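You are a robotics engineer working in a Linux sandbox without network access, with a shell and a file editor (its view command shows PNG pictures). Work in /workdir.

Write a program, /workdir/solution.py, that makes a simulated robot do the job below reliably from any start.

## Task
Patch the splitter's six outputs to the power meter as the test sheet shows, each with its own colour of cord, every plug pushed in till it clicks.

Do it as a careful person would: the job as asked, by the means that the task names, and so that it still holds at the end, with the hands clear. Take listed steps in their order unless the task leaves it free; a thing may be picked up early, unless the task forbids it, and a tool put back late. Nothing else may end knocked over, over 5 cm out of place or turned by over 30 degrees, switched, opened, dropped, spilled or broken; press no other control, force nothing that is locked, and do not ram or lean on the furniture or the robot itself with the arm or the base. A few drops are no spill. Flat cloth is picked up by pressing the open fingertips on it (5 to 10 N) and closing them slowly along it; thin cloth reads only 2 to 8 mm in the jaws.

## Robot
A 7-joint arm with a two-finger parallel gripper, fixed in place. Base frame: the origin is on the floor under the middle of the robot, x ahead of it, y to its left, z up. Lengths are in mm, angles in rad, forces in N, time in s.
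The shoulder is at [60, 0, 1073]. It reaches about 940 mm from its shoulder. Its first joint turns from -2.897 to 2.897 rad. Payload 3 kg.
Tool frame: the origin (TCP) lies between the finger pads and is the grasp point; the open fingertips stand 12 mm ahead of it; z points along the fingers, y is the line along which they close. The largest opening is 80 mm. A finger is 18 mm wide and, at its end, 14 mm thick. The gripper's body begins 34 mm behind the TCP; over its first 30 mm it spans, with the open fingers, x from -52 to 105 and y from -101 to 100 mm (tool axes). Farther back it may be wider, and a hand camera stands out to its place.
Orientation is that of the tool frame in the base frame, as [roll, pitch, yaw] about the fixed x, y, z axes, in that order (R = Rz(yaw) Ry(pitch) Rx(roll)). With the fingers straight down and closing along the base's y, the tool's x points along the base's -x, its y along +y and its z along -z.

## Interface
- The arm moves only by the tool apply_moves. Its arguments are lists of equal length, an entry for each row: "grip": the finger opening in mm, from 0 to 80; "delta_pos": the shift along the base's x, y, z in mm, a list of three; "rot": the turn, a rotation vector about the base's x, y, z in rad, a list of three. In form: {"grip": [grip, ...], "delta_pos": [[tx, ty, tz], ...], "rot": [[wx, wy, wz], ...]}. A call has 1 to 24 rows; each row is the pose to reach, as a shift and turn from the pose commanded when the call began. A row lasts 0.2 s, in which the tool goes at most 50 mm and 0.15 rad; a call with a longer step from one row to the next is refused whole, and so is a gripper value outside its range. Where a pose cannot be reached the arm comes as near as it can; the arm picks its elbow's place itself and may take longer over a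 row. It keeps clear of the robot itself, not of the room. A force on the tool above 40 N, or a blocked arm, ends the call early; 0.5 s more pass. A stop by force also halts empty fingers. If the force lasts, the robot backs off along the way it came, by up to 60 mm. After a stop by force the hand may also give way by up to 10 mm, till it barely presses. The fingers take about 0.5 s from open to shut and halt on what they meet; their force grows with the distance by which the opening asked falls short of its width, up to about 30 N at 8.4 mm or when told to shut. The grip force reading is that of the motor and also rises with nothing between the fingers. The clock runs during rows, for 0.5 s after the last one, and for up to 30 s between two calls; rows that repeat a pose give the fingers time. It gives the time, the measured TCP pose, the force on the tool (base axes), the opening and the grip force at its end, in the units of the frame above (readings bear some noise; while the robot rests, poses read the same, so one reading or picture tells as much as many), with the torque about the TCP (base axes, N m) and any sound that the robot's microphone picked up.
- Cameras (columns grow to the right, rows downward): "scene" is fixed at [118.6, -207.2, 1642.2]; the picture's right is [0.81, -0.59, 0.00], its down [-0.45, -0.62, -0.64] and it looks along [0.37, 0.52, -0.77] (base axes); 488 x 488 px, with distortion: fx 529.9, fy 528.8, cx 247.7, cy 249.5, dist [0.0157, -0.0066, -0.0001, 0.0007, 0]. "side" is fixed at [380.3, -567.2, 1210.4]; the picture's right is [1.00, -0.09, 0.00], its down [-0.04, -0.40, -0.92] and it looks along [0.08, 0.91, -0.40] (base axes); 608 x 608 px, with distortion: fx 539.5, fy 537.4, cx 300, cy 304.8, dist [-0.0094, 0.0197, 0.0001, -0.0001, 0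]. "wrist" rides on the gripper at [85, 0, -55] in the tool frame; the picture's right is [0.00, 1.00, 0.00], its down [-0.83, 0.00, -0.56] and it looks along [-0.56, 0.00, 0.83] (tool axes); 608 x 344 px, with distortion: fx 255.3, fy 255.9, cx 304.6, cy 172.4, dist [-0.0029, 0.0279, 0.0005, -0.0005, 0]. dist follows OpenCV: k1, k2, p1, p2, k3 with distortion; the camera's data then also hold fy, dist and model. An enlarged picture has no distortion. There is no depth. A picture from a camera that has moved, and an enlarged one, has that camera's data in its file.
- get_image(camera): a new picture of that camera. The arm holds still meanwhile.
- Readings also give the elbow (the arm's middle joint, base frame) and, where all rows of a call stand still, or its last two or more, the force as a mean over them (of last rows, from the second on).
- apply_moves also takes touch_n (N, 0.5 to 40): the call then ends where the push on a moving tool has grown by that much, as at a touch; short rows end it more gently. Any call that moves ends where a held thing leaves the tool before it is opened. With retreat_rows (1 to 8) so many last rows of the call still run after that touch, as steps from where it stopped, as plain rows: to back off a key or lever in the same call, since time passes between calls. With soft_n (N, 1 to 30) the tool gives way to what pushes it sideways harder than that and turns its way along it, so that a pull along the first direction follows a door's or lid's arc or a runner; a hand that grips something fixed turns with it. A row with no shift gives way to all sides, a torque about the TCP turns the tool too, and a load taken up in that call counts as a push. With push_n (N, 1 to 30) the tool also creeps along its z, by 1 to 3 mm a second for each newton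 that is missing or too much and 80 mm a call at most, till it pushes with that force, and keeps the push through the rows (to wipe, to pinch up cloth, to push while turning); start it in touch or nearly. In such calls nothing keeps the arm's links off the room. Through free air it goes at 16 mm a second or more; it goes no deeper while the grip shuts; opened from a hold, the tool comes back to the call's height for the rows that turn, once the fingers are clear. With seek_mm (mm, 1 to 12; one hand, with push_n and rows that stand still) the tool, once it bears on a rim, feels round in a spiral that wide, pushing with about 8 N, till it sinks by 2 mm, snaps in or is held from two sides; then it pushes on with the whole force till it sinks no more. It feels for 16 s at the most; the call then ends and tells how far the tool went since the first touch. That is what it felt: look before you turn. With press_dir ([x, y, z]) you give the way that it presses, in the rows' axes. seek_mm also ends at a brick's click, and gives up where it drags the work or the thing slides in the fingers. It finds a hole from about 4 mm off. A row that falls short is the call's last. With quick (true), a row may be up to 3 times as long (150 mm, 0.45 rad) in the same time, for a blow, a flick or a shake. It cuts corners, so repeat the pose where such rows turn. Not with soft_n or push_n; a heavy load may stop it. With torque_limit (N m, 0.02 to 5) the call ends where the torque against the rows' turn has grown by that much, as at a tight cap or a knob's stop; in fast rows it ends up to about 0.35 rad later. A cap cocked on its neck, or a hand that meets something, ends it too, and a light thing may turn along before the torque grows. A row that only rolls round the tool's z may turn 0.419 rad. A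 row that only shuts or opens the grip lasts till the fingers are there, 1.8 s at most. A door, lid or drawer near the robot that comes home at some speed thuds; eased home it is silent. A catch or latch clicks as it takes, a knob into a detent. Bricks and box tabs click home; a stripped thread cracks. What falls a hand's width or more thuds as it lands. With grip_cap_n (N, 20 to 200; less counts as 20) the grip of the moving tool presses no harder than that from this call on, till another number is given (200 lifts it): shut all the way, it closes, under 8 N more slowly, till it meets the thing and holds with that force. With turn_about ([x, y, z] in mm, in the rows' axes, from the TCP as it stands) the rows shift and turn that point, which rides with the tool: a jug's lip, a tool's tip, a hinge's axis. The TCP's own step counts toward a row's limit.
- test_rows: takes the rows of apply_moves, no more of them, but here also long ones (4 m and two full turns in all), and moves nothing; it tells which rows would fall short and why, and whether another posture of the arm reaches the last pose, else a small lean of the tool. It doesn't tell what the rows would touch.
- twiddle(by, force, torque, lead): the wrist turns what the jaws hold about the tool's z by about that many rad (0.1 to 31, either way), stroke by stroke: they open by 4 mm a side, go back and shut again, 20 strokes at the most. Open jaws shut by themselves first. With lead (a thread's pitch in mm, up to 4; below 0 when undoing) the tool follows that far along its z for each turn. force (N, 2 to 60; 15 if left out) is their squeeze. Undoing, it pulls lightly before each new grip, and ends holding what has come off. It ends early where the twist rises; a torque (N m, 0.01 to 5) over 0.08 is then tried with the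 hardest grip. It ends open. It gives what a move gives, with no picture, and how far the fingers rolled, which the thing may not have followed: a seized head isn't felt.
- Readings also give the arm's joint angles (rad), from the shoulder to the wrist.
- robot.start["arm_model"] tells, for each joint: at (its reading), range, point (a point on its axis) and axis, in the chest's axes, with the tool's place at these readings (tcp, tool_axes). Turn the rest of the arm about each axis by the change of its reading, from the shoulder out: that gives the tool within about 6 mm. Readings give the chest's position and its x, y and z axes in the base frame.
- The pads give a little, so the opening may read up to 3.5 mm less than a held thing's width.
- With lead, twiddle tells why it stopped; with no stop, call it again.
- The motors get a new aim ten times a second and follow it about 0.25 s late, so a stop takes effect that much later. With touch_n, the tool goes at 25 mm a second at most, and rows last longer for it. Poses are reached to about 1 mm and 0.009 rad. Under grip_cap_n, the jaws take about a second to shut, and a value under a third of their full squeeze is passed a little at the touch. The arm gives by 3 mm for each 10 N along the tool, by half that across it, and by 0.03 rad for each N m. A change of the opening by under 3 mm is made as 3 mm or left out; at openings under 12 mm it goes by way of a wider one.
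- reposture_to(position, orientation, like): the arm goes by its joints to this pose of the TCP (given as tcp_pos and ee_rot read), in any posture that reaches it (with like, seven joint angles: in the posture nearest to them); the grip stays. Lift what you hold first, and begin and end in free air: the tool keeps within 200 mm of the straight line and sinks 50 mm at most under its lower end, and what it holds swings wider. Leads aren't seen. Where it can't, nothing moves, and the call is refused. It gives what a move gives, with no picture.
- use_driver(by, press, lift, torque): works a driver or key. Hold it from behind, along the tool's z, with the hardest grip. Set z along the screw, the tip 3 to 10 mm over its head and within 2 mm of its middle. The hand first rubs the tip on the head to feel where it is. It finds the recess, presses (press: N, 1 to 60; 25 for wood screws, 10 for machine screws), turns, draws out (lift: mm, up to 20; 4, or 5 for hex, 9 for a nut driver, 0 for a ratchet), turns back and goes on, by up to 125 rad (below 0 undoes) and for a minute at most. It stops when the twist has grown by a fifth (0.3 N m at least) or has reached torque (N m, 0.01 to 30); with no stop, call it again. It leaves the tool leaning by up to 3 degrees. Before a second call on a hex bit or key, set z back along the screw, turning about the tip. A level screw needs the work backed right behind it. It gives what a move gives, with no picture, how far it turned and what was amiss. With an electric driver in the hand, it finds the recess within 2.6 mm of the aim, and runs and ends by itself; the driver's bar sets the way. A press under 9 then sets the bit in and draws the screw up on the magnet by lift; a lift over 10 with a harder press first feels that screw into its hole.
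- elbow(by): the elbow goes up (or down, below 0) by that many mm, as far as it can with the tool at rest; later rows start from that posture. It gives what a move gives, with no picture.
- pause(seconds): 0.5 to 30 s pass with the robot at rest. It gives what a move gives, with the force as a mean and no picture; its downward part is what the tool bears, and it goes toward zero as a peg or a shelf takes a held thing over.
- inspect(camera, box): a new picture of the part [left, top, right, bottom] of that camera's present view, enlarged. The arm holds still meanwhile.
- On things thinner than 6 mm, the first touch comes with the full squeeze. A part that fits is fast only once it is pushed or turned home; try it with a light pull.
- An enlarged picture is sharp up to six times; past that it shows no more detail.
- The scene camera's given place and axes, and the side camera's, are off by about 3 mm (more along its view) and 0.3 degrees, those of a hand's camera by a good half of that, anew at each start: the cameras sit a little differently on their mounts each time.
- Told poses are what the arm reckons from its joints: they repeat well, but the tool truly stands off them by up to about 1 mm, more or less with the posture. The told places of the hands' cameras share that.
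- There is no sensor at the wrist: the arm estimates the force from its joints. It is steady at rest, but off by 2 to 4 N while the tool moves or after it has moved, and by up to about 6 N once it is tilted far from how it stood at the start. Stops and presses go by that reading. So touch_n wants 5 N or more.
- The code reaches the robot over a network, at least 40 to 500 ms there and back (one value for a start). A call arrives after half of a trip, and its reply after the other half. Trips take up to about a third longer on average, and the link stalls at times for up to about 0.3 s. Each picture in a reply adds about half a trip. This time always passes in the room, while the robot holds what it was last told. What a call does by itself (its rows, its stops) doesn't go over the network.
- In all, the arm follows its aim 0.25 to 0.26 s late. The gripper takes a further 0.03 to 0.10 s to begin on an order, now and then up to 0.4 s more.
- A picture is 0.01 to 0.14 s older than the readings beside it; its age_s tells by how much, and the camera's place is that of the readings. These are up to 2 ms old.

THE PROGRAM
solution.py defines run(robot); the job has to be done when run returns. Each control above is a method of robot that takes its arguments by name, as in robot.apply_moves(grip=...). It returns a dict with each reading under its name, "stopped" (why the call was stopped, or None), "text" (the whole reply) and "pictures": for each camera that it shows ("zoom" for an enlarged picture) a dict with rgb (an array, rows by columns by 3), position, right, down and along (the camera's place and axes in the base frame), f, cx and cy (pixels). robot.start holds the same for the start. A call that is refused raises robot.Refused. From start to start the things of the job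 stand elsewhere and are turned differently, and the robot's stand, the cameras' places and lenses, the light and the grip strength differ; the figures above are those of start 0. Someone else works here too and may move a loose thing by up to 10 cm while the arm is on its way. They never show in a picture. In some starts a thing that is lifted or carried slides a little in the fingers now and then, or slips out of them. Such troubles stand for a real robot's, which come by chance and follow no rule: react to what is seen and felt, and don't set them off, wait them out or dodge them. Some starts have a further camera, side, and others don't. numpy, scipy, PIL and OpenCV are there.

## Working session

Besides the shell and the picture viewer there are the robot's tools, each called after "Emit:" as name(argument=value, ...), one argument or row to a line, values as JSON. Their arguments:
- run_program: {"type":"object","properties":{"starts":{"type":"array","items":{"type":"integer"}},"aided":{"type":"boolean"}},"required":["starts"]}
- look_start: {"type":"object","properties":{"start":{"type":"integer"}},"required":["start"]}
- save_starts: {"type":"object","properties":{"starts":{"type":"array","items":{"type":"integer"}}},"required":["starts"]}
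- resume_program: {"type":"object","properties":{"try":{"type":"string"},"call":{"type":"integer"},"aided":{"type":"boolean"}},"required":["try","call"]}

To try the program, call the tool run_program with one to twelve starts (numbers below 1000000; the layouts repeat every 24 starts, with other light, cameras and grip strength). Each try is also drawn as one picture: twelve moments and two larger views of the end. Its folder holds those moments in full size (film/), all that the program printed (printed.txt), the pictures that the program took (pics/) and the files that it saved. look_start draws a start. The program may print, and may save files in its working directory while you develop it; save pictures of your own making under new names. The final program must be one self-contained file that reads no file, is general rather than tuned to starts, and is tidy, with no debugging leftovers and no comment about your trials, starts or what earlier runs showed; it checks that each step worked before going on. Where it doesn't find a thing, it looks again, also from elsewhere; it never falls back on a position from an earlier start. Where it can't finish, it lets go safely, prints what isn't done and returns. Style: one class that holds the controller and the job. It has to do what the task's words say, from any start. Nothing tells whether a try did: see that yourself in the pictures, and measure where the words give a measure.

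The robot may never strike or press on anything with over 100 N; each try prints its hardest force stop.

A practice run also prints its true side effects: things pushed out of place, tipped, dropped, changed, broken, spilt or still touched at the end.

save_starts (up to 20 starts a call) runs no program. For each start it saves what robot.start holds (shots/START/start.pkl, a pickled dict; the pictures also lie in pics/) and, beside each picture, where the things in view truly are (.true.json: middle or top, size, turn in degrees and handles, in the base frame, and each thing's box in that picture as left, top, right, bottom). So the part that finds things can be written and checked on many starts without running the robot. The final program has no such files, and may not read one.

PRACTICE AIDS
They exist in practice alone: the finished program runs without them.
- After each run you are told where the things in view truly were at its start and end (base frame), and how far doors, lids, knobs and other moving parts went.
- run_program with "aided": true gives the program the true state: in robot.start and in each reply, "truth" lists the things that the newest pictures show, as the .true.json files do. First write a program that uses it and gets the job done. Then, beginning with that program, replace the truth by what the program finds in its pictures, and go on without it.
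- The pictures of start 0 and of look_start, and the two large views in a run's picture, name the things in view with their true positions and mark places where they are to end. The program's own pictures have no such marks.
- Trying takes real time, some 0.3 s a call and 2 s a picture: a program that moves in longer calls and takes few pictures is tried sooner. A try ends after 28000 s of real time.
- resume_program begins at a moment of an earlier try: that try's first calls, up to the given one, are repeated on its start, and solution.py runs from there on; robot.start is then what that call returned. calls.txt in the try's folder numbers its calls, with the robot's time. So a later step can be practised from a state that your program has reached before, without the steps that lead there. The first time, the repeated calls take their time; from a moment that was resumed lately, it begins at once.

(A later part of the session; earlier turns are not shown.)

View /workdir/v/a.png

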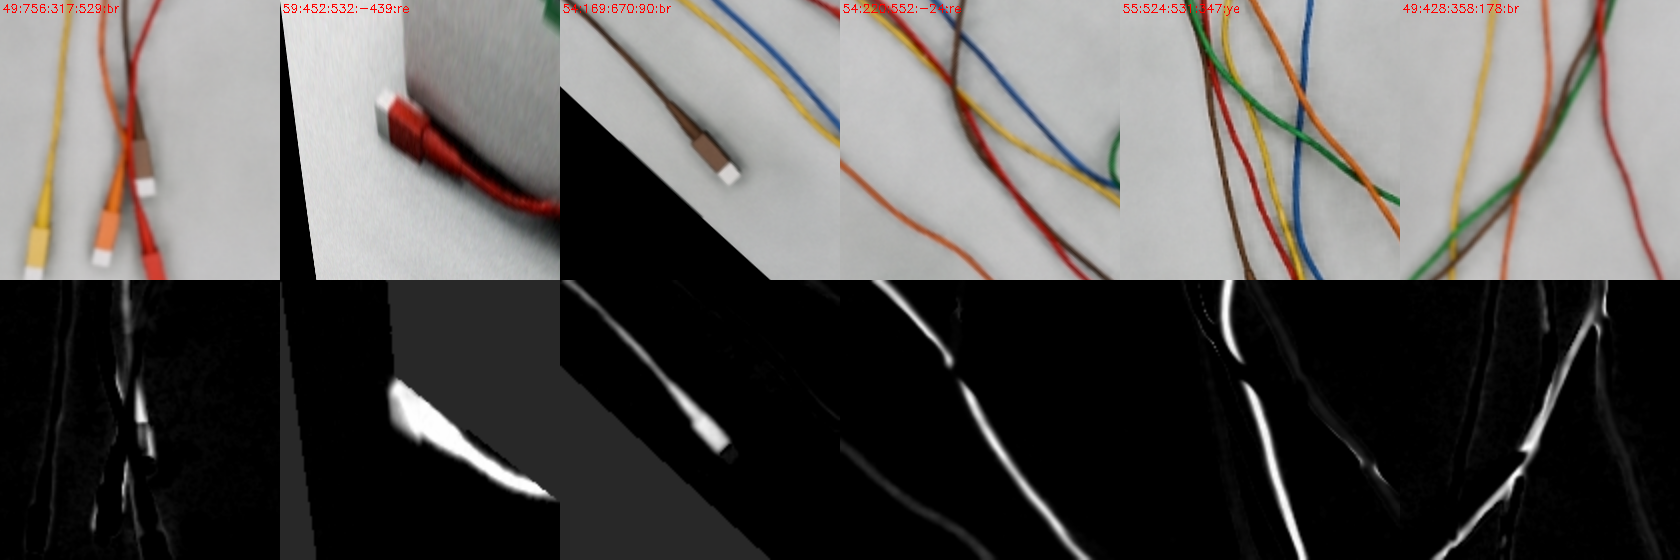

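```bash
cd /workdir && ls && sed -n 1,420p main.py
```

```text
boxes.pkl
col.py
crop.py
dev.py
exp.py
exp2.py
fit.py
geo.py
kin.py
last.py
lg.py
lg.sh
lib.py
main.py
main_v1.py
mk.py
mont.py
off.py
pics
pm.py
rl.py
rows.py
runs
sh.py
sheet_t.py
shots
solution.py
start0
stats.py
stg.py
t1.py
t2.py
t3.py
t4.py
v
"""Patch the splitter's six outputs to the power meter as the test sheet shows.

Everything is seen with the wrist camera. The hand's attitude is a heading (the way the fingers
lean, with the camera trailing) and a lean from the vertical. Units are mm, rad and N.
"""
from collections import Counter
from types import SimpleNamespace

import cv2
import numpy as np
from scipy.ndimage import map_coordinates
from scipy.optimize import linear_sum_assignment, minimize
from scipy.spatial.transform import Rotation

UP = np.array([0.0, 0.0, 1.0])


class Patcher:
    # The splitter and the meter.
    BOX_WIDTH, BOX_DEPTH, BOX_HEIGHT = 260.0, 170.0, 111.0
    PITCH, SOCKET_HEIGHT, SOCKET_DEPTH = 38.0, 42.0, 7.7
    FOOT_INSET, FOOT_SIZE = 14.0, 20.0
    FREE_DEPTH = 125.0      # beside the boxes the table is bare this far behind their fronts
    PROUD_LIMIT = 15.0      # how far a box may stand ahead of its neighbour before the hand meets it
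    NUDGE_LIMIT = 42.0      # how far a box's middle may be moved to make room

    # The cords: hue in degrees, its tolerance, and the chroma of a plug against the table.
    COLOURS = {'red': (3, 8, 0.70), 'orange': (23, 8, 0.80), 'brown': (24, 10, 0.33),
               'yellow': (44, 9, 0.62), 'green': (133, 25, 0.40), 'blue': (215, 25, 0.50)}
    PLUG_HALF_LENGTH, PLUG_AXIS, SEATED_LENGTH = 25.0, 4.0, 55.0
    CORD_SPAN = 520.0

    # The hand and the arm.
    LEAN = np.radians(27)   # the camera clears the table and the hand clears a box's upper edge
    CAMERA = np.array([85.0, 0.0, -55.0])
    CAMERA_PITCH = np.radians(34)
    PAD_EDGE, PAD_WIDTH = np.array([7.8, 0.0, 11.2]), 17.8
    FACE_LEAN, STEEP = np.radians(15), np.radians(8)
    OPENING = 20.0
    OVER_CORDS = 3.7        # fingertips this far above the table pass over a cord
    TRAVEL_HEIGHT, CARRY_HEIGHT = 140.0, 90.0
    STIFFNESS = 2.4
    SHOULDER = np.array([60.0, 0.0, 1073.0])
    WRIST_REACH = 700.0

    def __init__(self, robot):
        self.robot = robot
        self.grip = 80.0
        self.gains = None           # white balance
        self.mount = np.zeros(3)    # error of the camera's place, in the tool frame
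        self.table = None
        self.boxes = []             # the splitter, then the meter
        self.sheet = {}             # colour -> (splitter socket, meter socket)
        self.loose = []             # plugs last seen lying on the table
        self.plugged = set()        # (colour, index of the box)
        self.setbacks = Counter()   # (colour, index of the box) -> steps that did not seat that plug
        self.last_failure = None
        self.least_likeness = 0.77  # how well a plug's outline has to match
        self.area = None            # outline of the table that is known to bear things
        self.clicks = 0
        self.chance = np.random.default_rng(0)
        self.hull = self.hand_points()
        self.note(robot.start)

    # ------------------------------------------------------------------ geometry

    @staticmethod
    def ahead(heading):
        return np.stack([np.cos(heading), np.sin(heading), np.zeros_like(heading)], -1)

    @staticmethod
    def right(heading):
        return np.stack([np.sin(heading), -np.cos(heading), np.zeros_like(heading)], -1)

    @staticmethod
    def wrap(angle, low=-np.pi):
        return (angle - low) % (2 * np.pi) + low

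    @staticmethod
    def attitude(heading, lean):
        return Rotation.from_euler('xyz', [np.pi, lean, heading + np.pi])

    @staticmethod
    def tip_drop(lean):
        """How far the fingers' lowest edge lies below the TCP."""
        return 12 * np.cos(lean) + 9 * abs(np.sin(lean))

    def azimuth(self, point):
        return np.arctan2(point[1] - self.SHOULDER[1], point[0] - self.SHOULDER[0])

    def radius(self, point):
        return np.linalg.norm((point - self.SHOULDER)[:2])

    def at_height(self, point, height):
        return np.array([point[0], point[1], self.table + height])

    def socket(self, box, index):
        return box.centre + self.right(box.heading) * self.PITCH * (index - 2.5)

    def socket_for(self, colour, end):
        return self.socket(self.boxes[end], self.sheet[colour][end])

    def on_box(self, box, points):
        """How far points lie behind a box's front and to the right of its middle."""
        return (points - box.centre) @ self.ahead(box.heading), (points - box.centre) @ self.right(box.heading)

    def work_heading(self):
        return np.arctan2(*sum(self.ahead(box.heading) for box in self.boxes)[1::-1])

    def work_point(self, back, across):
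        """A point of the table, that far in front of the boxes and to the right of their middle."""
        heading = self.work_heading()
        middle = (self.boxes[0].centre + self.boxes[1].centre) / 2
        return self.at_height(middle - self.ahead(heading) * back + self.right(heading) * across, 0)

    @staticmethod
    def hand_points():
        """Points on the outline of the fingers, the hand, its camera and the wrist (tool frame)."""
        points = [(x, y * wide, z) for x in (-9, 9) for wide, z in ((24, 12), (30, -10), (36, -30))
                  for y in (-1, -0.5, 0, 0.5, 1)]
        for y in np.linspace(-101, 101, 15):
            taper = 7 if abs(y) > 95 else 0
            points += [(side * (x - taper), y, z) for side in (-1, 1)
                       for x, z in ((18, -34), (28, -60), (31, -100))]
        points += [(x, y, z) for y in (-15, 0, 15)
                   for x, z in ((-52, -43), (-52, -83), (45, -40), (67, -37), (89, -34), (106, -59))]
        for angle in np.linspace(0, 2 * np.pi, 12, endpoint=False):
            points += [(r * np.cos(angle), r * np.sin(angle), z) for r, z in ((48, -115), (100, -190))]
        return np.array(points, float)

    def box_gap(self, points):
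        """Level distance of points from the boxes."""
        gaps = []
        for box in self.boxes:
            depth, across = self.on_box(box, points)
            beside = abs(across) - self.BOX_WIDTH / 2
            gaps.append(np.where(beside > 0, np.hypot(beside, np.minimum(depth, 0)), -depth))
        return np.min(gaps, axis=0)

    def clearance(self, pos, heading, lean):
        """The least distance of the hand in that pose from the boxes, their plugs and what stands behind."""
        points = pos + self.attitude(heading, lean).apply(self.hull)
        height = points[:, 2] - self.table
        depth = (points - self.work_point(0, 0)) @ self.ahead(self.work_heading())
        gaps = [self.box_gap(points[height < self.BOX_HEIGHT + 3]), self.FREE_DEPTH - depth[height < 250]]
        low = points[height < self.SOCKET_HEIGHT + 10]
        for colour, end in self.plugged:
            depth, across = self.on_box(self.boxes[end], low)
            across = across - self.PITCH * (self.sheet[colour][end] - 2.5)
            gaps.append(np.hypot(across, np.minimum(depth + self.SEATED_LENGTH, 0)) - 8)
        return np.concatenate(gaps).min(initial=np.inf)

    def in_reach(self, pos, heading, lean):
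        """Whether the wrist can stand where that pose needs it."""
        axis = self.attitude(heading, lean).apply(UP)
        flange = pos - 207 * axis - self.SHOULDER
        wrist = np.hypot(flange @ axis, np.linalg.norm(np.cross(flange, axis)) - 88)
        turn = self.wrap(heading - self.azimuth(pos), np.radians(-125))
        return wrist < self.WRIST_REACH and self.radius(pos) > 220 and turn < np.radians(170)

    # ------------------------------------------------------------------ moving

    def note(self, reply):
        self.reply = reply
        self.clicks += 'snap' in str(reply.get('heard'))
        if reply.get('heard') or reply.get('stopped'): print('      @', round(reply['time']), reply.get('heard'), str(reply.get('stopped'))[:70], np.round(reply['force']).tolist())  # DBG
        self.pos = np.array(reply['tcp_pos'], float)
        self.rot = Rotation.from_euler('xyz', reply['ee_rot'])
        self.force = np.array(reply['force'], float)
        _, left, along = self.rot.as_matrix().T
        self.heading = np.arctan2(-left[0], left[1])
        self.lean = np.arctan2(along @ self.ahead(self.heading), -along[2])

    def rows(self, shifts, turns=None, **options):
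        shifts = np.array(shifts, float)
        turns = np.zeros_like(shifts) if turns is None else np.array(turns)
        self.note(self.robot.apply_moves(grip=[self.grip] * len(shifts), delta_pos=shifts.tolist(),
                                         rot=turns.tolist(), **options))

    def turn_between(self, start, start_heading, end, end_heading):
        """The change of heading between two poses, the way round that the wrist allows."""
        low = np.radians(-160)
        swing = self.wrap(self.azimuth(end) - self.azimuth(start))
        return (swing + self.wrap(end_heading - self.azimuth(end), low)
                - self.wrap(start_heading - self.azimuth(start), low))

    def move(self, pos, heading=None, lean=None, step=45.0, **options):
        """Go in a straight line; tells whether the hand got there."""
        heading = self.heading if heading is None else heading
        lean = self.lean if lean is None else lean
        start, start_heading, start_lean = self.pos, self.heading, self.lean
        turn = self.turn_between(start, start_heading, pos, heading)
        count = int(max(np.linalg.norm(pos - start) / step, np.hypot(turn, lean - start_lean) / 0.13)) + 1
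        shares = np.append(np.arange(1, count + 1) / count, 1)
        for part in np.array_split(shares, (len(shares) + 19) // 20):
            places = start + np.outer(part, pos - start)
            turns = [(self.attitude(start_heading + share * turn, start_lean + share * (lean - start_lean))
                      * self.rot.inv()).as_rotvec() for share in part]
            aim = Rotation.from_rotvec(turns[-1]) * self.rot
            self.rows(places - self.pos, turns, **options)
            if (self.reply['stopped'] or np.linalg.norm(places[-1] - self.pos) > 4
                    or (aim * self.rot.inv()).magnitude() > 0.02):
                return False
        return True

    def settle(self, pos, heading, lean, tolerance=0.6):
        """Go there and work off what is left of the error."""
        for _ in range(4):
            if not self.move(pos, heading, lean, step=25) and self.reply['stopped']:
                return False
            if np.abs(pos - self.pos).max() <= tolerance:
                break
        return np.linalg.norm(pos - self.pos) < 2.5

    def creep(self, pos, heading=None, lean=None, force=8):
        """Move with care; gives up where something keeps resisting or a held thing is lost."""
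        heading = self.heading if heading is None else heading
        lean = self.lean if lean is None else lean
        rest = self.force
        for attempt in range(4):
            start = self.pos
            if self.move(pos, heading, lean, step=20, touch_n=force):
                return True
            if ('force' not in str(self.reply['stopped']) or np.linalg.norm(self.force - rest) > 9
                    or (attempt and np.linalg.norm(self.pos - start) < 10)):
                break
        return False

        self.grip = opening
        self.rows(np.zeros((3, 3)))
        return self.reply['grip_width']

    def rise(self):
        """Go straight up till the hand is above the boxes."""
        if self.table is not None and self.pos[2] < self.table + self.TRAVEL_HEIGHT - 5:
            self.move(self.at_height(self.pos, self.TRAVEL_HEIGHT))

    def reposture(self, heading):
        """Unwind the arm above the middle of the work, ready for that heading."""
        self.rise()
        home = self.work_point(200, 0) + UP * 280
        home[:2] = self.SHOULDER[:2] + 430 * self.ahead(self.azimuth(home))[:2]
        self.move(home)
        turn = self.wrap(heading - self.azimuth(home), np.radians(-160))
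        like = [self.azimuth(home) - 0.4 * turn, 0.3, 0.4 * turn, 2.2, 0.0, 0.7, -0.85 * turn]
        try:
            self.note(self.robot.reposture_to(position=home.tolist(), like=like, orientation=self.attitude(
                heading, np.radians(10)).as_euler('xyz').tolist()))
        except self.robot.Refused:
            pass

    def travel(self, pos, heading, lean):
        """Take the empty hand to a pose above the boxes."""
        self.rise()
        if self.move(pos, heading, lean) or self.move(pos, heading, lean):
            return True
        if len(self.boxes) < 2:
            return False
        self.reposture(heading)
        return self.move(pos, heading, lean)

    def can_follow(self, poses):
        """Whether the arm gets through these poses (position, heading, lean) from its posture."""
        pos, heading, lean = self.pos, self.heading, self.lean
        shifts, turns = [], []
        for end, end_heading, end_lean in poses:
            turn = self.turn_between(pos, heading, end, end_heading)
            for share in (0.5, 1.0):
                shifts.append((pos + share * (end - pos) - self.pos).tolist())
                turns.append((self.attitude(heading + share * turn, lean + share * (end_lean - lean))
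                              * self.rot.inv()).as_rotvec().tolist())
            pos, heading, lean = end, end_heading, end_lean
        answer = self.robot.test_rows(grip=[self.grip] * len(shifts), delta_pos=shifts, rot=turns)
        return 'would fall short' not in answer

    def come_over(self, pos, heading, lean, then=()):
        """Stand above a pose, in a posture that reaches it and the poses after it."""
        above = self.at_height(pos, self.TRAVEL_HEIGHT)
        path = [(pos, heading, lean), *then]
        if self.travel(above, heading, lean) and self.can_follow(path):
            return True
        self.reposture(heading)
        return self.move(above, heading, lean) and self.can_follow(path)

    def lower(self, point, heading, lean, lift=0.0):
        """Bring the fingertips down on the table, or to that far above it; returns their height."""
        floor = self.at_height(point, self.tip_drop(lean))
        if self.clearance(floor, heading, lean) > 25:
            self.move(floor + UP * 18, heading, lean, step=30)
        elif not self.creep(floor + UP * 14, heading, lean, 7):
            return self.pos[2] - floor[2]
        self.settle(floor + UP * 12, heading, lean, 0.8)
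        self.move(floor + UP * (lift or -5), heading, lean, step=2, touch_n=6 if lift else 5)
        height = self.pos[2] - floor[2]
        if not lift and self.reply['stopped'] and height < 1.5:
            self.table += 0.3 * height
        return height

    # ------------------------------------------------------------------ pictures

    def picture(self, box=None):
        """A white-balanced picture of the wrist camera, or of a part of its view, with its geometry."""
        if box is None:
            data = self.robot.get_image(camera='wrist')['pictures']['wrist']
        else:
            data = self.robot.inspect(camera='wrist', box=[int(edge) for edge in box])['pictures']['zoom']
        return self.develop(data)

    def develop(self, data):
        rgb = np.asarray(data['rgb'], np.float32)
        grey = rgb.mean(2)
        plain = (grey >= np.percentile(grey, 55)) & (np.ptp(rgb, axis=2) < 0.25 * grey) & (rgb.max(2) < 250)
        white = np.median(rgb[plain], axis=0) if plain.any() else np.full(3, grey.max())
        gains = white.mean() / white if self.gains is None else self.gains
        u, _, v = np.linalg.svd(np.array([data['right'], data['down'], data['along']], float))
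        return SimpleNamespace(
            rgb=rgb * np.float32(gains * 180 / white.mean()), gains=gains, axes=u @ v,
            eye=np.array(data['position'], float) + self.rot.apply(self.mount),
            matrix=np.array([[data['f'], 0, data['cx']], [0, data.get('fy', data['f']), data['cy']], [0, 0, 1.0]]),
            dist=np.array(data.get('dist', np.zeros(5)), float))

    @staticmethod
    def project(view, points):
        local = (points - view.eye) @ view.axes.T
        depth = np.maximum(local[..., 2], 1.0)
        x, y = local[..., 0] / depth, local[..., 1] / depth
        k1, k2, p1, p2, _ = view.dist
        square = np.minimum(x * x + y * y, 2.5)
        scale = 1 + k1 * square + k2 * square ** 2
        u = x * scale + 2 * p1 * x * y + p2 * (square + 2 * x * x)
        v = y * scale + 2 * p2 * x * y + p1 * (square + 2 * y * y)
        return np.stack([u, v], -1) * np.diag(view.matrix)[:2] + view.matrix[:2, 2]

    @staticmethod
    def rays(view, pixels):
        flat = cv2.undistortPoints(np.array(pixels, float).reshape(-1, 1, 2), view.matrix, view.dist)[:, 0]
        return np.c_[flat, np.ones(len(flat))] @ view.axes

    @staticmethod
    def sample(image, pixels):
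        return map_coordinates(image, [pixels[..., 1], pixels[..., 0]], order=1)

    def rectify(self, view, image, origin, across, down, size):
        """Resample an image of the view on a plane grid of size (columns, rows)."""
        columns, rows = np.meshgrid(np.arange(size[0]), np.arange(size[1]))
        pixels = self.project(view, origin + columns[..., None] * across + rows[..., None] * down)
        return cv2.remap(image, pixels.astype(np.float32), None, cv2.INTER_LINEAR)

    def aim_at(self, point, height, heading, opening=80.0):
        """Put the camera that far above a point, or as near as it gets, and take a picture."""
        reach = np.clip(self.radius(point) - 20, 270, 650)
        eye = self.SHOULDER + self.ahead(self.azimuth(point)) * reach
        eye[2] = point[2] + height
        lean = np.arctan2((point - eye) @ self.ahead(heading), height) - self.CAMERA_PITCH + np.radians(6)
        lean = max(lean, np.radians(-30))
        self.grip = opening
        self.travel(eye - self.attitude(heading, lean).apply(self.CAMERA), heading, lean)
        return self.picture()

    def calibrate_mount(self):
        """Find how the camera sits on its mount from how it sees the shut pads against the table."""
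        self.aim_at(self.work_point(230, 0), 250, self.work_heading(), opening=0.0)
        view = self.picture([239, 214, 371, 289])
        edge = self.pos + self.rot.apply(self.PAD_EDGE)
        across, down, along = view.axes
        grey = self.rectify(view, view.rgb.mean(2), edge - 15 * across - 5 * down, across / 10, down / 10, (301, 161))
        by_row, by_column = np.gradient(cv2.GaussianBlur(grey, (0, 0), 1.5))

        def peak(profile):
            weights = np.maximum(profile - 0.5 * profile.max(), 0)
            weights[abs(np.arange(len(profile)) - profile.argmax()) > 5] = 0
            return np.average(np.arange(len(profile)), weights=weights)

        top = peak(np.median(-by_row[:100, 100:200], axis=1))
        band = by_column[int(top) + 36:int(top) + 57].mean(0)
        left, right = peak(-band[:150]), 150 + peak(band[150:])
        sight = edge - view.eye + across * ((left + right) / 2 - 150) / 10 + down * (top - 50) / 10
        error = edge - sight * self.PAD_WIDTH / ((right - left) / 10) - view.eye
        print('pads', np.round([top, left, right], 1), 'mount', self.rot.inv().apply(error).round(2))  # DBG
        if np.linalg.norm(error) < 7:
            self.mount = self.rot.inv().apply(error)
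            for box in self.boxes:
                box.centre = box.centre + self.attitude(box.heading, self.FACE_LEAN).apply(self.mount)
            self.table = np.mean([box.centre[2] for box in self.boxes]) - self.SOCKET_HEIGHT
        print('table', round(self.table, 2))  # DBG

    # ------------------------------------------------------------------ the boxes

    @staticmethod
    def greenness(view):
        red, green, blue = view.rgb.transpose(2, 0, 1)
        return np.clip(green - np.maximum(red, blue), -3, 40)

    def fit_row(self, view, centre, heading):
        """Fit the six green socket frames to a picture, beginning at a guess."""
        across, up = (grid.ravel() for grid in np.meshgrid(np.arange(-14.5, 15), np.arange(-10.5, 11)))
        frame = ((abs(across) < 11) & (abs(up) < 5)) | ((abs(across) < 8) & (abs(up) < 7.5))
        frame &= (abs(across) > 5.5) | (abs(up) > 5)
        weights = np.tile(frame / frame.sum() - ~frame / (~frame).sum(), 6) / 6
        across = (across + self.PITCH * (np.arange(6)[:, None] - 2.5)).ravel()
        up = np.tile(up, 6)
        green = self.greenness(view)
        guess = np.append(centre, 100 * heading)
        scale = view.matrix[0, 0] / np.linalg.norm(centre - view.eye)

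        def misfit(values):
            points = values[:3] + np.outer(across, self.right(values[3] / 100)) + np.outer(up, UP)
            return -weights @ self.sample(image, self.project(view, points))

        for blur in (3.0, 0.6):
            image = cv2.GaussianBlur(green, (0, 0), max(blur * scale, 0.6))
            simplex = np.vstack([guess, guess + np.eye(4) * blur * 1.5])
            result = minimize(misfit, guess, method='Nelder-Mead',
                              options={'initial_simplex': simplex, 'xatol': 0.03, 'fatol': 0.003})
            guess = result.x
        box = SimpleNamespace(centre=guess[:3], heading=guess[3] / 100, score=-result.fun)
        between = np.array([self.socket(box, index + 0.5) for index in range(5)])
        box.light = np.median(self.sample(view.rgb.mean(2), self.project(view, between)))
        return box
```

```bash
cd /workdir && sed -n 420,830p main.py
```

```text
        return box

    def find_rows(self, view):
        """Rows of six sockets in a picture; their pitch gives their distance."""
        green = self.greenness(view)
        spots = cv2.GaussianBlur(green, (0, 0), 2.5) - cv2.GaussianBlur(green, (0, 0), 6)
        rows, columns = np.nonzero(spots == cv2.dilate(spots, np.ones((7, 7), np.uint8)))
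        strongest = np.argsort(-spots[rows, columns])[:150]
        rays = self.rays(view, np.c_[columns, rows][strongest])
        rays = rays[rays[:, 2] < -0.2]
        rays /= -rays[:, 2:]
        first, last = (index.ravel() for index in np.indices((len(rays), len(rays))))
        span = rays[last] - rays[first]
        drop = 5 * self.PITCH / np.maximum(np.linalg.norm(span, axis=1), 1e-6)
        heading = np.arctan2(span[:, 0], -span[:, 1])
        centre = view.eye + (rays[first] + rays[last]) / 2 * drop[:, None]
        facing = np.sum((centre - view.eye) * self.ahead(heading), 1)
        keep = (drop > 120) & (drop < 650) & (facing > 0.25 * drop)
        if self.table is not None:
            keep &= abs(centre[:, 2] - self.table - self.SOCKET_HEIGHT) < 0.12 * drop
        centre, heading = centre[keep], heading[keep]
        stations = self.PITCH * np.arange(-3, 3.1, 0.5)[:, None] + np.outer(np.arange(13) % 2, [-6, 0, 6])
        points = centre[:, None, None] + stations[None, :, :, None] * self.right(heading)[:, None, None]
        level = self.sample(cv2.GaussianBlur(green, (0, 0), 1.2), self.project(view, points)).mean(2)
        contrast = np.sqrt(np.maximum(level[:, 1::2] - np.maximum(level[:, :-1:2], level[:, 2::2]), 0))
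        score = contrast.mean(1) + np.sort(contrast, 1)[:, 1]
        found = []
        for index in np.argsort(-score)[:12]:
            if score[index] > 3.5 and all(self.rows_apart(view, centre[index], box.centre) for box in found):
                found.append(self.fit_row(view, centre[index], heading[index]))
        return [box for box in found if box.score > 3]

    @staticmethod
    def rows_apart(view, one, other):
        """Whether two row centres lie on clearly different lines of sight."""
        one, other = one - view.eye, other - view.eye
        return np.linalg.norm(np.cross(one, other)) / np.linalg.norm(one) > 130

    def face_view(self, box):
        """A close picture of a box's front."""
        self.grip = 80.0
        self.travel(box.centre - self.ahead(box.heading) * 85 + UP * 100, box.heading, self.FACE_LEAN)
        return self.picture()

    def measure_box(self, guess):
        """Measure a box from close by; None if its sockets are not there."""
        view = self.face_view(guess)
        fits = [self.fit_row(view, box.centre, box.heading) for box in (guess, *self.find_rows(view))
                if np.linalg.norm(box.centre - guess.centre) < 150]
        box = max(fits, key=lambda fit: fit.score)
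        box.view = view
        return box if box.score > 5 else None

    def remeasure(self, box):
        """Bring a box's place up to date; returns the picture of its front."""
        for shift in (0, 60, -60):
            fit = self.measure_box(SimpleNamespace(
                centre=box.centre + self.right(box.heading) * shift + self.ahead(box.heading) * min(shift, 0),
                heading=box.heading))
            if fit is not None:
                box.centre, box.heading = fit.centre, fit.heading
                print('remeasured', box.centre.round(1), np.degrees(box.heading).round(1), round(fit.score, 1), 'moved', np.linalg.norm((self.box_middle(box) - box.origin)[:2]).round(1))  # DBG
                return fit.view
        raise RuntimeError('a box was lost from sight')

    def locate_boxes(self):
        """Look round from above for the two boxes, beginning where the scene camera points."""
        scene = self.robot.start['pictures']['scene']
        drop = scene['position'][2] - (self.SHOULDER[2] - 300)
        middle = self.azimuth(np.array(scene['position']) - np.array(scene['along']) * drop / scene['along'][2])
        found = []
        for offset, reach in ((0, 400), (0.35, 330), (-0.35, 330), (0, 500), (0.9, 400), (-0.9, 400)):
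            start, swing = self.azimuth(self.pos), self.wrap(middle + offset - self.azimuth(self.pos))
            for share in np.linspace(0, 1, int(abs(swing) / 0.7) + 2)[1:]:
                azimuth = start + share * swing
                self.move(self.SHOULDER + self.ahead(azimuth) * reach + UP * 50, azimuth, 0.0)
            view = self.picture()
            if self.gains is None:
                self.gains = view.gains
            for guess in self.find_rows(view):
                if any(np.linalg.norm(guess.centre - box.centre) < 200 for box in found):
                    continue
                box = self.measure_box(guess)
                if box is not None and box.score > 7:
                    found.append(box)
                    self.table = np.mean([box.centre[2] for box in found]) - self.SOCKET_HEIGHT
            if len(found) >= 2:
                self.boxes = sorted(sorted(found, key=lambda box: -box.score)[:2], key=lambda box: box.light)
                for box in self.boxes:
                    box.origin = self.box_middle(box)
                    print('box', box.centre.round(1), np.degrees(box.heading).round(1), round(box.score, 1))  # DBG
                return
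        raise RuntimeError('the splitter and the meter were not found')

    def box_middle(self, box):
        return box.centre + self.ahead(box.heading) * self.BOX_DEPTH / 2

    def proudness(self, box, neighbour):
        """How far the neighbour stands ahead of a box's front, within the hand's width of its sockets."""
        front = neighbour.centre + np.outer(np.linspace(-0.5, 0.5, 66) * self.BOX_WIDTH,
                                            self.right(neighbour.heading)) - box.centre
        near = abs(front @ self.right(box.heading)) < 2.5 * self.PITCH + 106
        return np.max(-front[near] @ self.ahead(box.heading), initial=-np.inf)

    def plan_nudge(self, box, neighbour):
        """Where to push a box's front, and how far, to line it up with the least shift of its middle."""
        inward = np.sign((neighbour.centre - box.centre) @ self.right(box.heading))
        plans = []
        for across in inward * self.PITCH * np.arange(-1, 4):
            arm = self.right(box.heading) * across
            for push in np.arange(3.0, 70.0, 2.0):
                heading = box.heading + push * across / (134 ** 2 + across ** 2)
                moved = SimpleNamespace(heading=heading, centre=(
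                    box.centre + arm + self.ahead(box.heading) * push - self.right(heading) * across))
                shift = np.linalg.norm(self.box_middle(moved) - box.origin)
                proud = max(self.proudness(neighbour, moved), self.proudness(moved, neighbour))
                if shift < self.NUDGE_LIMIT:
                    plans.append((10 * max(proud - self.PROUD_LIMIT + 4, 0) + shift, across, push))
        return min(plans)[1:] if plans else None

    def make_room(self):
        """Ease a box back where it would keep the hand from its neighbour's inner sockets."""
        for _ in range(3):
            box, neighbour = max((self.boxes, self.boxes[::-1]), key=lambda pair: self.proudness(*pair[::-1]))
            proud = self.proudness(neighbour, box)
            plan = self.plan_nudge(box, neighbour) if proud > self.PROUD_LIMIT else None
            print('proud', round(proud, 1), plan)  # DBG
            if plan is None:
                return
            across, push = plan
            forward = self.ahead(box.heading)
            touch = box.centre + self.right(box.heading) * across - forward * 14 + UP * 22
            self.grip = 0.0
            if not self.come_over(touch - forward * 30, box.heading, self.LEAN):
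                return
            self.move(touch - forward * 30)
            self.move(touch + forward * 5, step=3, touch_n=5)
            self.move(self.pos + forward * (push + 7), step=2, touch_n=32)
            self.move(self.pos - forward * 40)
            box.centre = box.centre + forward * push / 2
            self.remeasure(box)

    # ------------------------------------------------------------------ the test sheet

    @staticmethod
    def against_paper(view):
        """A picture of the sheet, given against the white of its paper."""
        size = int(view.matrix[0, 0] / 26) * 2 + 1
        paper = cv2.morphologyEx(cv2.blur(view.rgb.min(2), (3, 3)), cv2.MORPH_CLOSE, np.ones((size, size), np.uint8))
        return view.rgb / np.maximum(paper, 60)[..., None]

    @staticmethod
    def find_bars(ink):
        """The left and right ends of the six bars in an upside-down mask of ink, top row first, or None."""
        for step, length in ((cv2.MORPH_CLOSE, 5), (cv2.MORPH_OPEN, 17)):
            ink = cv2.morphologyEx(np.uint8(ink), step, np.ones((1, length), np.uint8))
        _, labels, stats, centres = cv2.connectedComponentsWithStats(ink)
        width = stats[:, cv2.CC_STAT_WIDTH]
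        wide = np.nonzero((width > 55) & (width < 150) & (stats[:, cv2.CC_STAT_HEIGHT] < 0.3 * width))[0]
        for one in wide:
            stack = wide[(abs(centres[wide, 0] - centres[one, 0]) < 14) & (abs(width[wide] / width[one] - 1) < 0.2)]
            stack = stack[np.argsort(-centres[stack, 1])]
            for bars in (stack[first:first + 6] for first in range(len(stack) - 5)):
                pitch = -np.diff(centres[bars, 1])
                if np.ptp(pitch) < 0.5 * pitch.mean():
                    pixels = [np.argwhere(labels == bar)[:, ::-1] for bar in bars]
                    return np.array([[bar[abs(bar[:, 0] - end) < 4].mean(0)
                                      for end in (bar[:, 0].max(), bar[:, 0].min())] for bar in pixels])
        return None

    @staticmethod
    def glyph_likeness(ink, glyph):
        """How well a character matches somewhere in a patch of ink."""
        drawn = cv2.putText(np.zeros((160, 160), np.uint8), glyph, (20, 130), cv2.FONT_HERSHEY_SIMPLEX, 4, 255, 14)
        left, top, wide, high = cv2.boundingRect(drawn)
        drawn = drawn[top:top + high, left:left + wide].astype(np.float32)
        shapes = [cv2.resize(drawn, (round(height * stretch * wide / high), height), interpolation=cv2.INTER_AREA)
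                  for height in (19, 21, 23, 25) for stretch in (0.8, 0.95, 1.1)]
        return max(cv2.matchTemplate(ink, cv2.GaussianBlur(np.pad(shape, 3), (0, 0), 1), cv2.TM_CCOEFF_NORMED).max()
                   for shape in shapes)

    def decipher(self, image, bars):
        """Read each bar's colour, output and channel; None if one of them is unclear."""
        plan = np.float32([(end, 30 + 32 * row) for row in range(6) for end in (60, 230)])
        sheet = cv2.warpPerspective(image, cv2.findHomography(bars.reshape(-1, 2), plan)[0], (290, 220))
        rows = [sheet[10 + 32 * row:51 + 32 * row] for row in range(6)]
        labels = [row[12:29, 110:180].reshape(-1, 3) for row in rows]
        tints = self.tints(np.array([label[np.argsort(np.ptp(label, axis=1))[-350:]].mean(0) for label in labels]))
        scores = [np.transpose(list(tints.values()))]
        for glyphs, columns in (('123456', slice(8, 56)), ('ABCDEF', slice(236, 284))):
            scores.append(np.array([[self.glyph_likeness(1 - row[:, columns].mean(2), glyph) for glyph in glyphs]
                                    for row in rows]))
        picks = [linear_sum_assignment(-score)[1] for score in scores]
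        if any(score[range(6), pick].min() < least for score, pick, least in zip(scores, picks, (0.2, 0.7, 0.75))):
            return None
        return {list(tints)[colour]: (output, channel) for colour, output, channel in zip(*picks)}

    def read_sheet(self):
        """Read the sheet that stands behind the boxes, from as many places as it takes."""
        self.grip = 80.0
        for back, across, height in ((210, 0, 430), (150, 0, 400), (180, -70, 450), (180, 70, 380), (260, 0, 450)):
            self.travel(self.work_point(back, across) + UP * height, self.work_heading(), np.radians(40))
            image = self.against_paper(self.picture())
            for level in (0.8, 0.86, 0.73):
                bars = self.find_bars(image.min(2) < level)
                sheet = None if bars is None else self.decipher(image, bars)
                if sheet:
                    self.sheet = sheet
                    print('sheet:', ', '.join(f'{output + 1} {colour} {"ABCDEF"[channel]}'
                                              for colour, (output, channel) in sheet.items()))
                    return
        raise RuntimeError('the test sheet could not be read')

    # ------------------------------------------------------------------ cords on the table

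    def tints(self, rgb):
        """How well each pixel, given against the table's white, matches each colour of cord."""
        red, green, blue = np.moveaxis(rgb, -1, 0)
        hue = np.degrees(np.arctan2(0.866 * (green - blue), red - (green + blue) / 2))
        chroma = np.ptp(rgb, axis=-1)
        tints = {colour: np.minimum(chroma / full, 1) * np.exp(-0.5 * (((hue - mid + 180) % 360 - 180) / width) ** 2)
                 for colour, (mid, width, full) in self.COLOURS.items()}
        bright = np.clip((chroma / np.maximum(1.03 - rgb.min(-1), 0.05) - 0.62) / 0.25, 0, 1)
        tints['orange'] *= bright
        tints['brown'] *= 1 - bright
        return tints

    def open_view(self, view):
        """Mask of the picture that the fingers, the boxes and the seated plugs leave free."""
        half = self.reply['grip_width'] / 2
        solids = [self.pos + self.rot.apply([(x, side * (half + y), z) for x in (-12, 12) for y, z in (
            (-2, 14), (17, 14), (-2, -30), (30, -30))]) for side in (-1, 1)]
        for box in self.boxes:
            solids.append(np.array([self.at_height(
                box.centre + self.right(box.heading) * side * (self.BOX_WIDTH / 2 + 2) + self.ahead(box.heading) * deep,
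                high) for side in (-1, 1) for deep in (-2, self.BOX_DEPTH) for high in (8, self.BOX_HEIGHT + 2)]))
        for colour, end in self.plugged:
            heading = self.boxes[end].heading
            solids.append(np.array([
                self.socket_for(colour, end) + self.right(heading) * side - self.ahead(heading) * out + UP * high
                for side in (-8, 8) for out in (0, self.SEATED_LENGTH) for high in (-8, 7)]))
        mask = np.ones(view.rgb.shape[:2], np.uint8)
        for solid in solids:
            corners = np.clip(self.project(view, solid), -5000, 5000).astype(np.int32)
            cv2.fillConvexPoly(mask, cv2.convexHull(corners), 0)
        return mask.astype(np.float32)

    def chart(self, view, centre, half):
        """A plan of the table round a point, a pixel to the millimetre, sorted by colour of cord."""
        origin = self.at_height(centre - half, self.PLUG_AXIS)
        grid = (origin, np.eye(3)[0], np.eye(3)[1], (2 * half, 2 * half))
        seen = self.rectify(view, self.open_view(view), *grid) > 0.99
        rgb = cv2.GaussianBlur(self.rectify(view, view.rgb, *grid), (0, 0), 0.6)
        grey = np.where(seen, rgb.mean(2), 180)
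        white = cv2.medianBlur(np.clip(grey * 0.8, 30, 255).astype(np.uint8), 35) / np.float32(0.8)
        rgb = np.where(seen[..., None], rgb / white[..., None], 1).astype(np.float32)
        tints = self.tints(rgb)
        wires = np.max(list(tints.values()), axis=0) > 0.25
        return SimpleNamespace(origin=origin, eye=view.eye, rgb=rgb, seen=seen, white=white, tints=tints, wires=wires)

    def read_chart(self, chart, layer, points):
        return self.sample(layer.astype(np.float32, copy=False), (points - chart.origin)[..., :2])

    def match_plug(self, chart, colour, centre, heading):
        """Match a plug's coloured outline near a point; returns the likeness and the best centre."""
        forward, right = self.ahead(heading), self.right(heading)
        sight = (centre - chart.eye) / (chart.eye[2] - centre[2])
        slant = np.array([sight @ forward, sight @ right])
        template = np.zeros((4 * 23, 4 * 67), np.uint8)
        for outline, half_height in ((((-3, 4.5), (17, 4.5)), 4), (((-25, 2), (-3, 3.5)), 1), (((-40, 1.5), (-25, 1.5)), 0)):
            corners = [np.array([along + 35.5, side * wide + 11.5]) + level * half_height * slant
                       for along, wide in outline for side in (-1, 1) for level in (-1, 1)]
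            cv2.fillConvexPoly(template, cv2.convexHull(np.round(np.array(corners) * 4 - 0.5).astype(np.int32)), 255)
        template = cv2.GaussianBlur(cv2.resize(template, (67, 23), interpolation=cv2.INTER_AREA) / np.float32(255),
                                    (0, 0), 0.9)
        corner = centre - forward * 51 - right * 16 - chart.origin
        patch = cv2.warpAffine(chart.tints[colour], np.c_[forward[:2], right[:2], corner[:2]], (99, 33),
                               flags=cv2.INTER_LINEAR | cv2.WARP_INVERSE_MAP)
        likeness = np.nan_to_num(cv2.matchTemplate(patch, template, cv2.TM_CCOEFF_NORMED))
        row, column = np.unravel_index(likeness.argmax(), likeness.shape)
        return likeness[row, column], centre + forward * (column - 16) + right * (row - 5)

    def find_plugs(self, chart):
        """The plugs that lie in a chart."""
        plugs = []
        for colour, tint in chart.tints.items():
            solid = cv2.GaussianBlur(tint, (0, 0), 3.5)
            rows, columns = np.nonzero((solid > 0.4) & (solid == cv2.dilate(solid, np.ones((19, 19), np.uint8))))
            for index in np.argsort(-solid[rows, columns])[:14]:
                centre = chart.origin + [columns[index], rows[index], 0]
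                heading = 0.0
                for turns in (np.arange(0, 360, 10), np.arange(-6, 7, 2), (-1, 0, 1)):
                    fits = [(*self.match_plug(chart, colour, centre, heading + turn), heading + turn)
                            for turn in np.radians(turns)]
                    likeness, centre, heading = max(fits, key=lambda fit: fit[0])
                plug = SimpleNamespace(colour=colour, centre=centre, heading=self.wrap(heading), likeness=likeness)
                body = self.read_chart(chart, tint, self.patch(centre, heading, (0, 14), (0, 2))).mean()
                nose = self.read_chart(chart, tint, self.patch(centre, heading, (21, 26), (0, 2))).mean()
                around = self.patch(centre, heading, (-22, 26), (0, 7))
                if (likeness > self.least_likeness and body > 0.4 and nose < 0.6 * body
                        and self.read_chart(chart, chart.seen, around).mean() > 0.9
                        and self.read_chart(chart, chart.white, around).mean() > 90):
                    plugs.append(plug)
        return sorted(plugs, key=lambda plug: -plug.likeness)

    def patch(self, centre, heading, along, across):
        """Points a millimetre apart within a range along a line and a range on both sides of it."""
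        sides = np.arange(across[0], across[1] + 0.5)
        along, across = np.meshgrid(np.arange(along[0], along[1] + 0.5), np.append(-sides[::-1], sides))
        return centre + along[..., None] * self.ahead(heading) + across[..., None] * self.right(heading)

    def open_ends(self, colour):
        return [end for end in (0, 1) if (colour, end) not in self.plugged]

    def missing(self):
        """How many plugs are neither seated nor seen."""
        return 2 * len(self.sheet) - len(self.plugged) - len(self.loose)

    def look(self, point, height, heading, half):
        """Chart the table round a point and bring the list of loose plugs up to date."""
        chart = self.chart(self.aim_at(point, height, heading), point, half)
        plugs = self.find_plugs(chart)
        remembered = [plug for plug in self.loose if np.linalg.norm(plug.centre - point) > 110
                      and all(other.colour != plug.colour or np.linalg.norm(other.centre - plug.centre) > 70
                              for other in plugs)]
        self.loose = []
        for plug in plugs + remembered:
            alike = [other for other in self.loose if other.colour == plug.colour]
            if (len(alike) < len(self.open_ends(plug.colour))
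                    and all(np.linalg.norm(plug.centre - other.centre) > 25 for other in alike)
                    and all(np.linalg.norm(plug.centre - other.centre) > 6 for other in self.loose)):
                self.loose.append(plug)
        return chart

    def survey(self):
        """Look over the table in front of the boxes till all loose plugs are found."""
        stations = [(170, across, 350, 0.0) for across in (-270, 0, 270)]
        stations += [(20, side * 380, 300, -side * 0.85) for side in (1, -1)]
        stations += [(back, across * side, 250, 0.4 * side) for back, side in ((90, 1), (260, -1))
                     for across in (-390, -130, 130, 390)]
        for back, across, height, turn in stations:
            if not self.missing():
                break
            known = self.loose
            self.look(self.work_point(back, across), height, self.work_heading() + turn, height)
            self.loose += [plug for plug in known if all(plug.colour != other.colour for other in self.loose)]
        if self.area is None:
            corners = [self.socket(box, index) for box in self.boxes for index in (-1, 6)]
            corners += [self.work_point(260, across) for across in (-260, 260)] + [plug.centre for plug in self.loose]
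            self.area = cv2.convexHull(np.float32(corners)[:, :2].copy())
        print('survey', round(self.reply['time']), 'missing', self.missing(), [(plug.colour, *plug.centre[:2].round().astype(int).tolist(), round(np.degrees(plug.heading)), round(float(plug.likeness), 2)) for plug in self.loose])  # DBG

    def trace(self, chart, plug, length=330):
        """Follow a cord from its plug, also where it is hidden; gives its points every 5 mm."""
        tint = np.where(chart.seen, cv2.GaussianBlur(chart.tints[plug.colour], (0, 0), 0.8), 0.1)
        points = plug.centre - np.outer(np.arange(5, 26, 5), self.ahead(plug.heading))
        paths, headings, scores = points[None], np.full((1, 5), plug.heading), np.zeros(1)
        bends = np.radians(np.arange(-18, 19, 6))
        for _ in range(5, length // 5):
            heading = (headings[:, -1:] + bends).ravel()
            parent = np.repeat(np.arange(len(paths)), len(bends))
            point = paths[parent, -1] - 5 * self.ahead(heading)
            fresh = np.linalg.norm(paths[parent, :-4] - point[:, None], axis=2).min(1) > 6
            score = (scores[:, None] - 1.5 * bends ** 2).ravel() + self.read_chart(chart, tint, point) * fresh
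            order = np.argsort(-score)
            cells = np.round(np.c_[point[order, :2] / 1.5, heading[order] * 6])
            best = order[np.sort(np.unique(cells, axis=0, return_index=True)[1])[:250]]
            paths = np.concatenate([paths[parent[best]], point[best, None]], 1)
            headings, scores = np.c_[headings[parent[best]], heading[best]], score[best]
        seen = self.read_chart(chart, chart.seen, paths[0]) > 0.5
        found = seen & (self.read_chart(chart, tint, paths[0]) > 0.12)
        count = np.cumsum(2 * found - seen.astype(int))[::-1].argmax()
        smooth = np.convolve(np.pad(headings[0], (1, 2), mode='edge'), np.ones(4) / 4, 'valid')
        return [SimpleNamespace(distance=5.0 * (index + 1), point=paths[0, index], heading=smooth[index],
                                found=found[index]) for index in range(len(found) - count)]

    def examine(self, expected):
        """Look closely at a plug; returns it with its surroundings, or None if it is not there."""
        known = self.loose
        chart = self.look(expected.centre, 250, self.work_heading(), 280)
        alike = [plug for plug in self.loose if plug.colour == expected.colour
                 and np.linalg.norm(plug.centre - expected.centre) < 70 and all(plug is not old for old in known)]
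        if not alike:
            print('not there', expected.colour, expected.centre.round())  # DBG
            return None
        plug = min(alike, key=lambda plug: np.linalg.norm(plug.centre - expected.centre))
        plug.chart, plug.cord = chart, self.trace(chart, plug)
        plug.others = self.foreign(chart, plug)
        plug.end = self.destination(plug)
        return plug

    def foreign(self, chart, plug):
        """The chart's cords and plugs, less this plug and its cord."""
        own = np.zeros(chart.wires.shape, np.uint8)
        line = np.array([plug.centre] + [piece.point for piece in plug.cord])
        cv2.polylines(own, [np.round(line - chart.origin)[:, :2].astype(np.int32)], False, 1, 7)
        body = self.patch(plug.centre, plug.heading, (-18, 22), (0, 7)).reshape(-1, 3)
        cv2.fillConvexPoly(own, cv2.convexHull(np.round(body - chart.origin)[:, :2].astype(np.int32)), 1)
        return (chart.wires & (own == 0)).astype(np.float32)

    def destination(self, plug):
        """The index of the box that a plug is to go into."""
        ends = self.open_ends(plug.colour)
        mates = [other.centre for other in self.loose if other.colour == plug.colour and other is not plug]
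        offset = plug.centre - (mates[0] if mates else self.work_point(0, 0))
        return ends[0] if len(ends) == 1 else int(offset @ (self.boxes[1].centre - self.boxes[0].centre) > 0)

    # ------------------------------------------------------------------ bringing a plug within reach

    def clutter(self, plug, centre, heading, along, across):
        """Area of other cords within a patch on each side of a line."""
```

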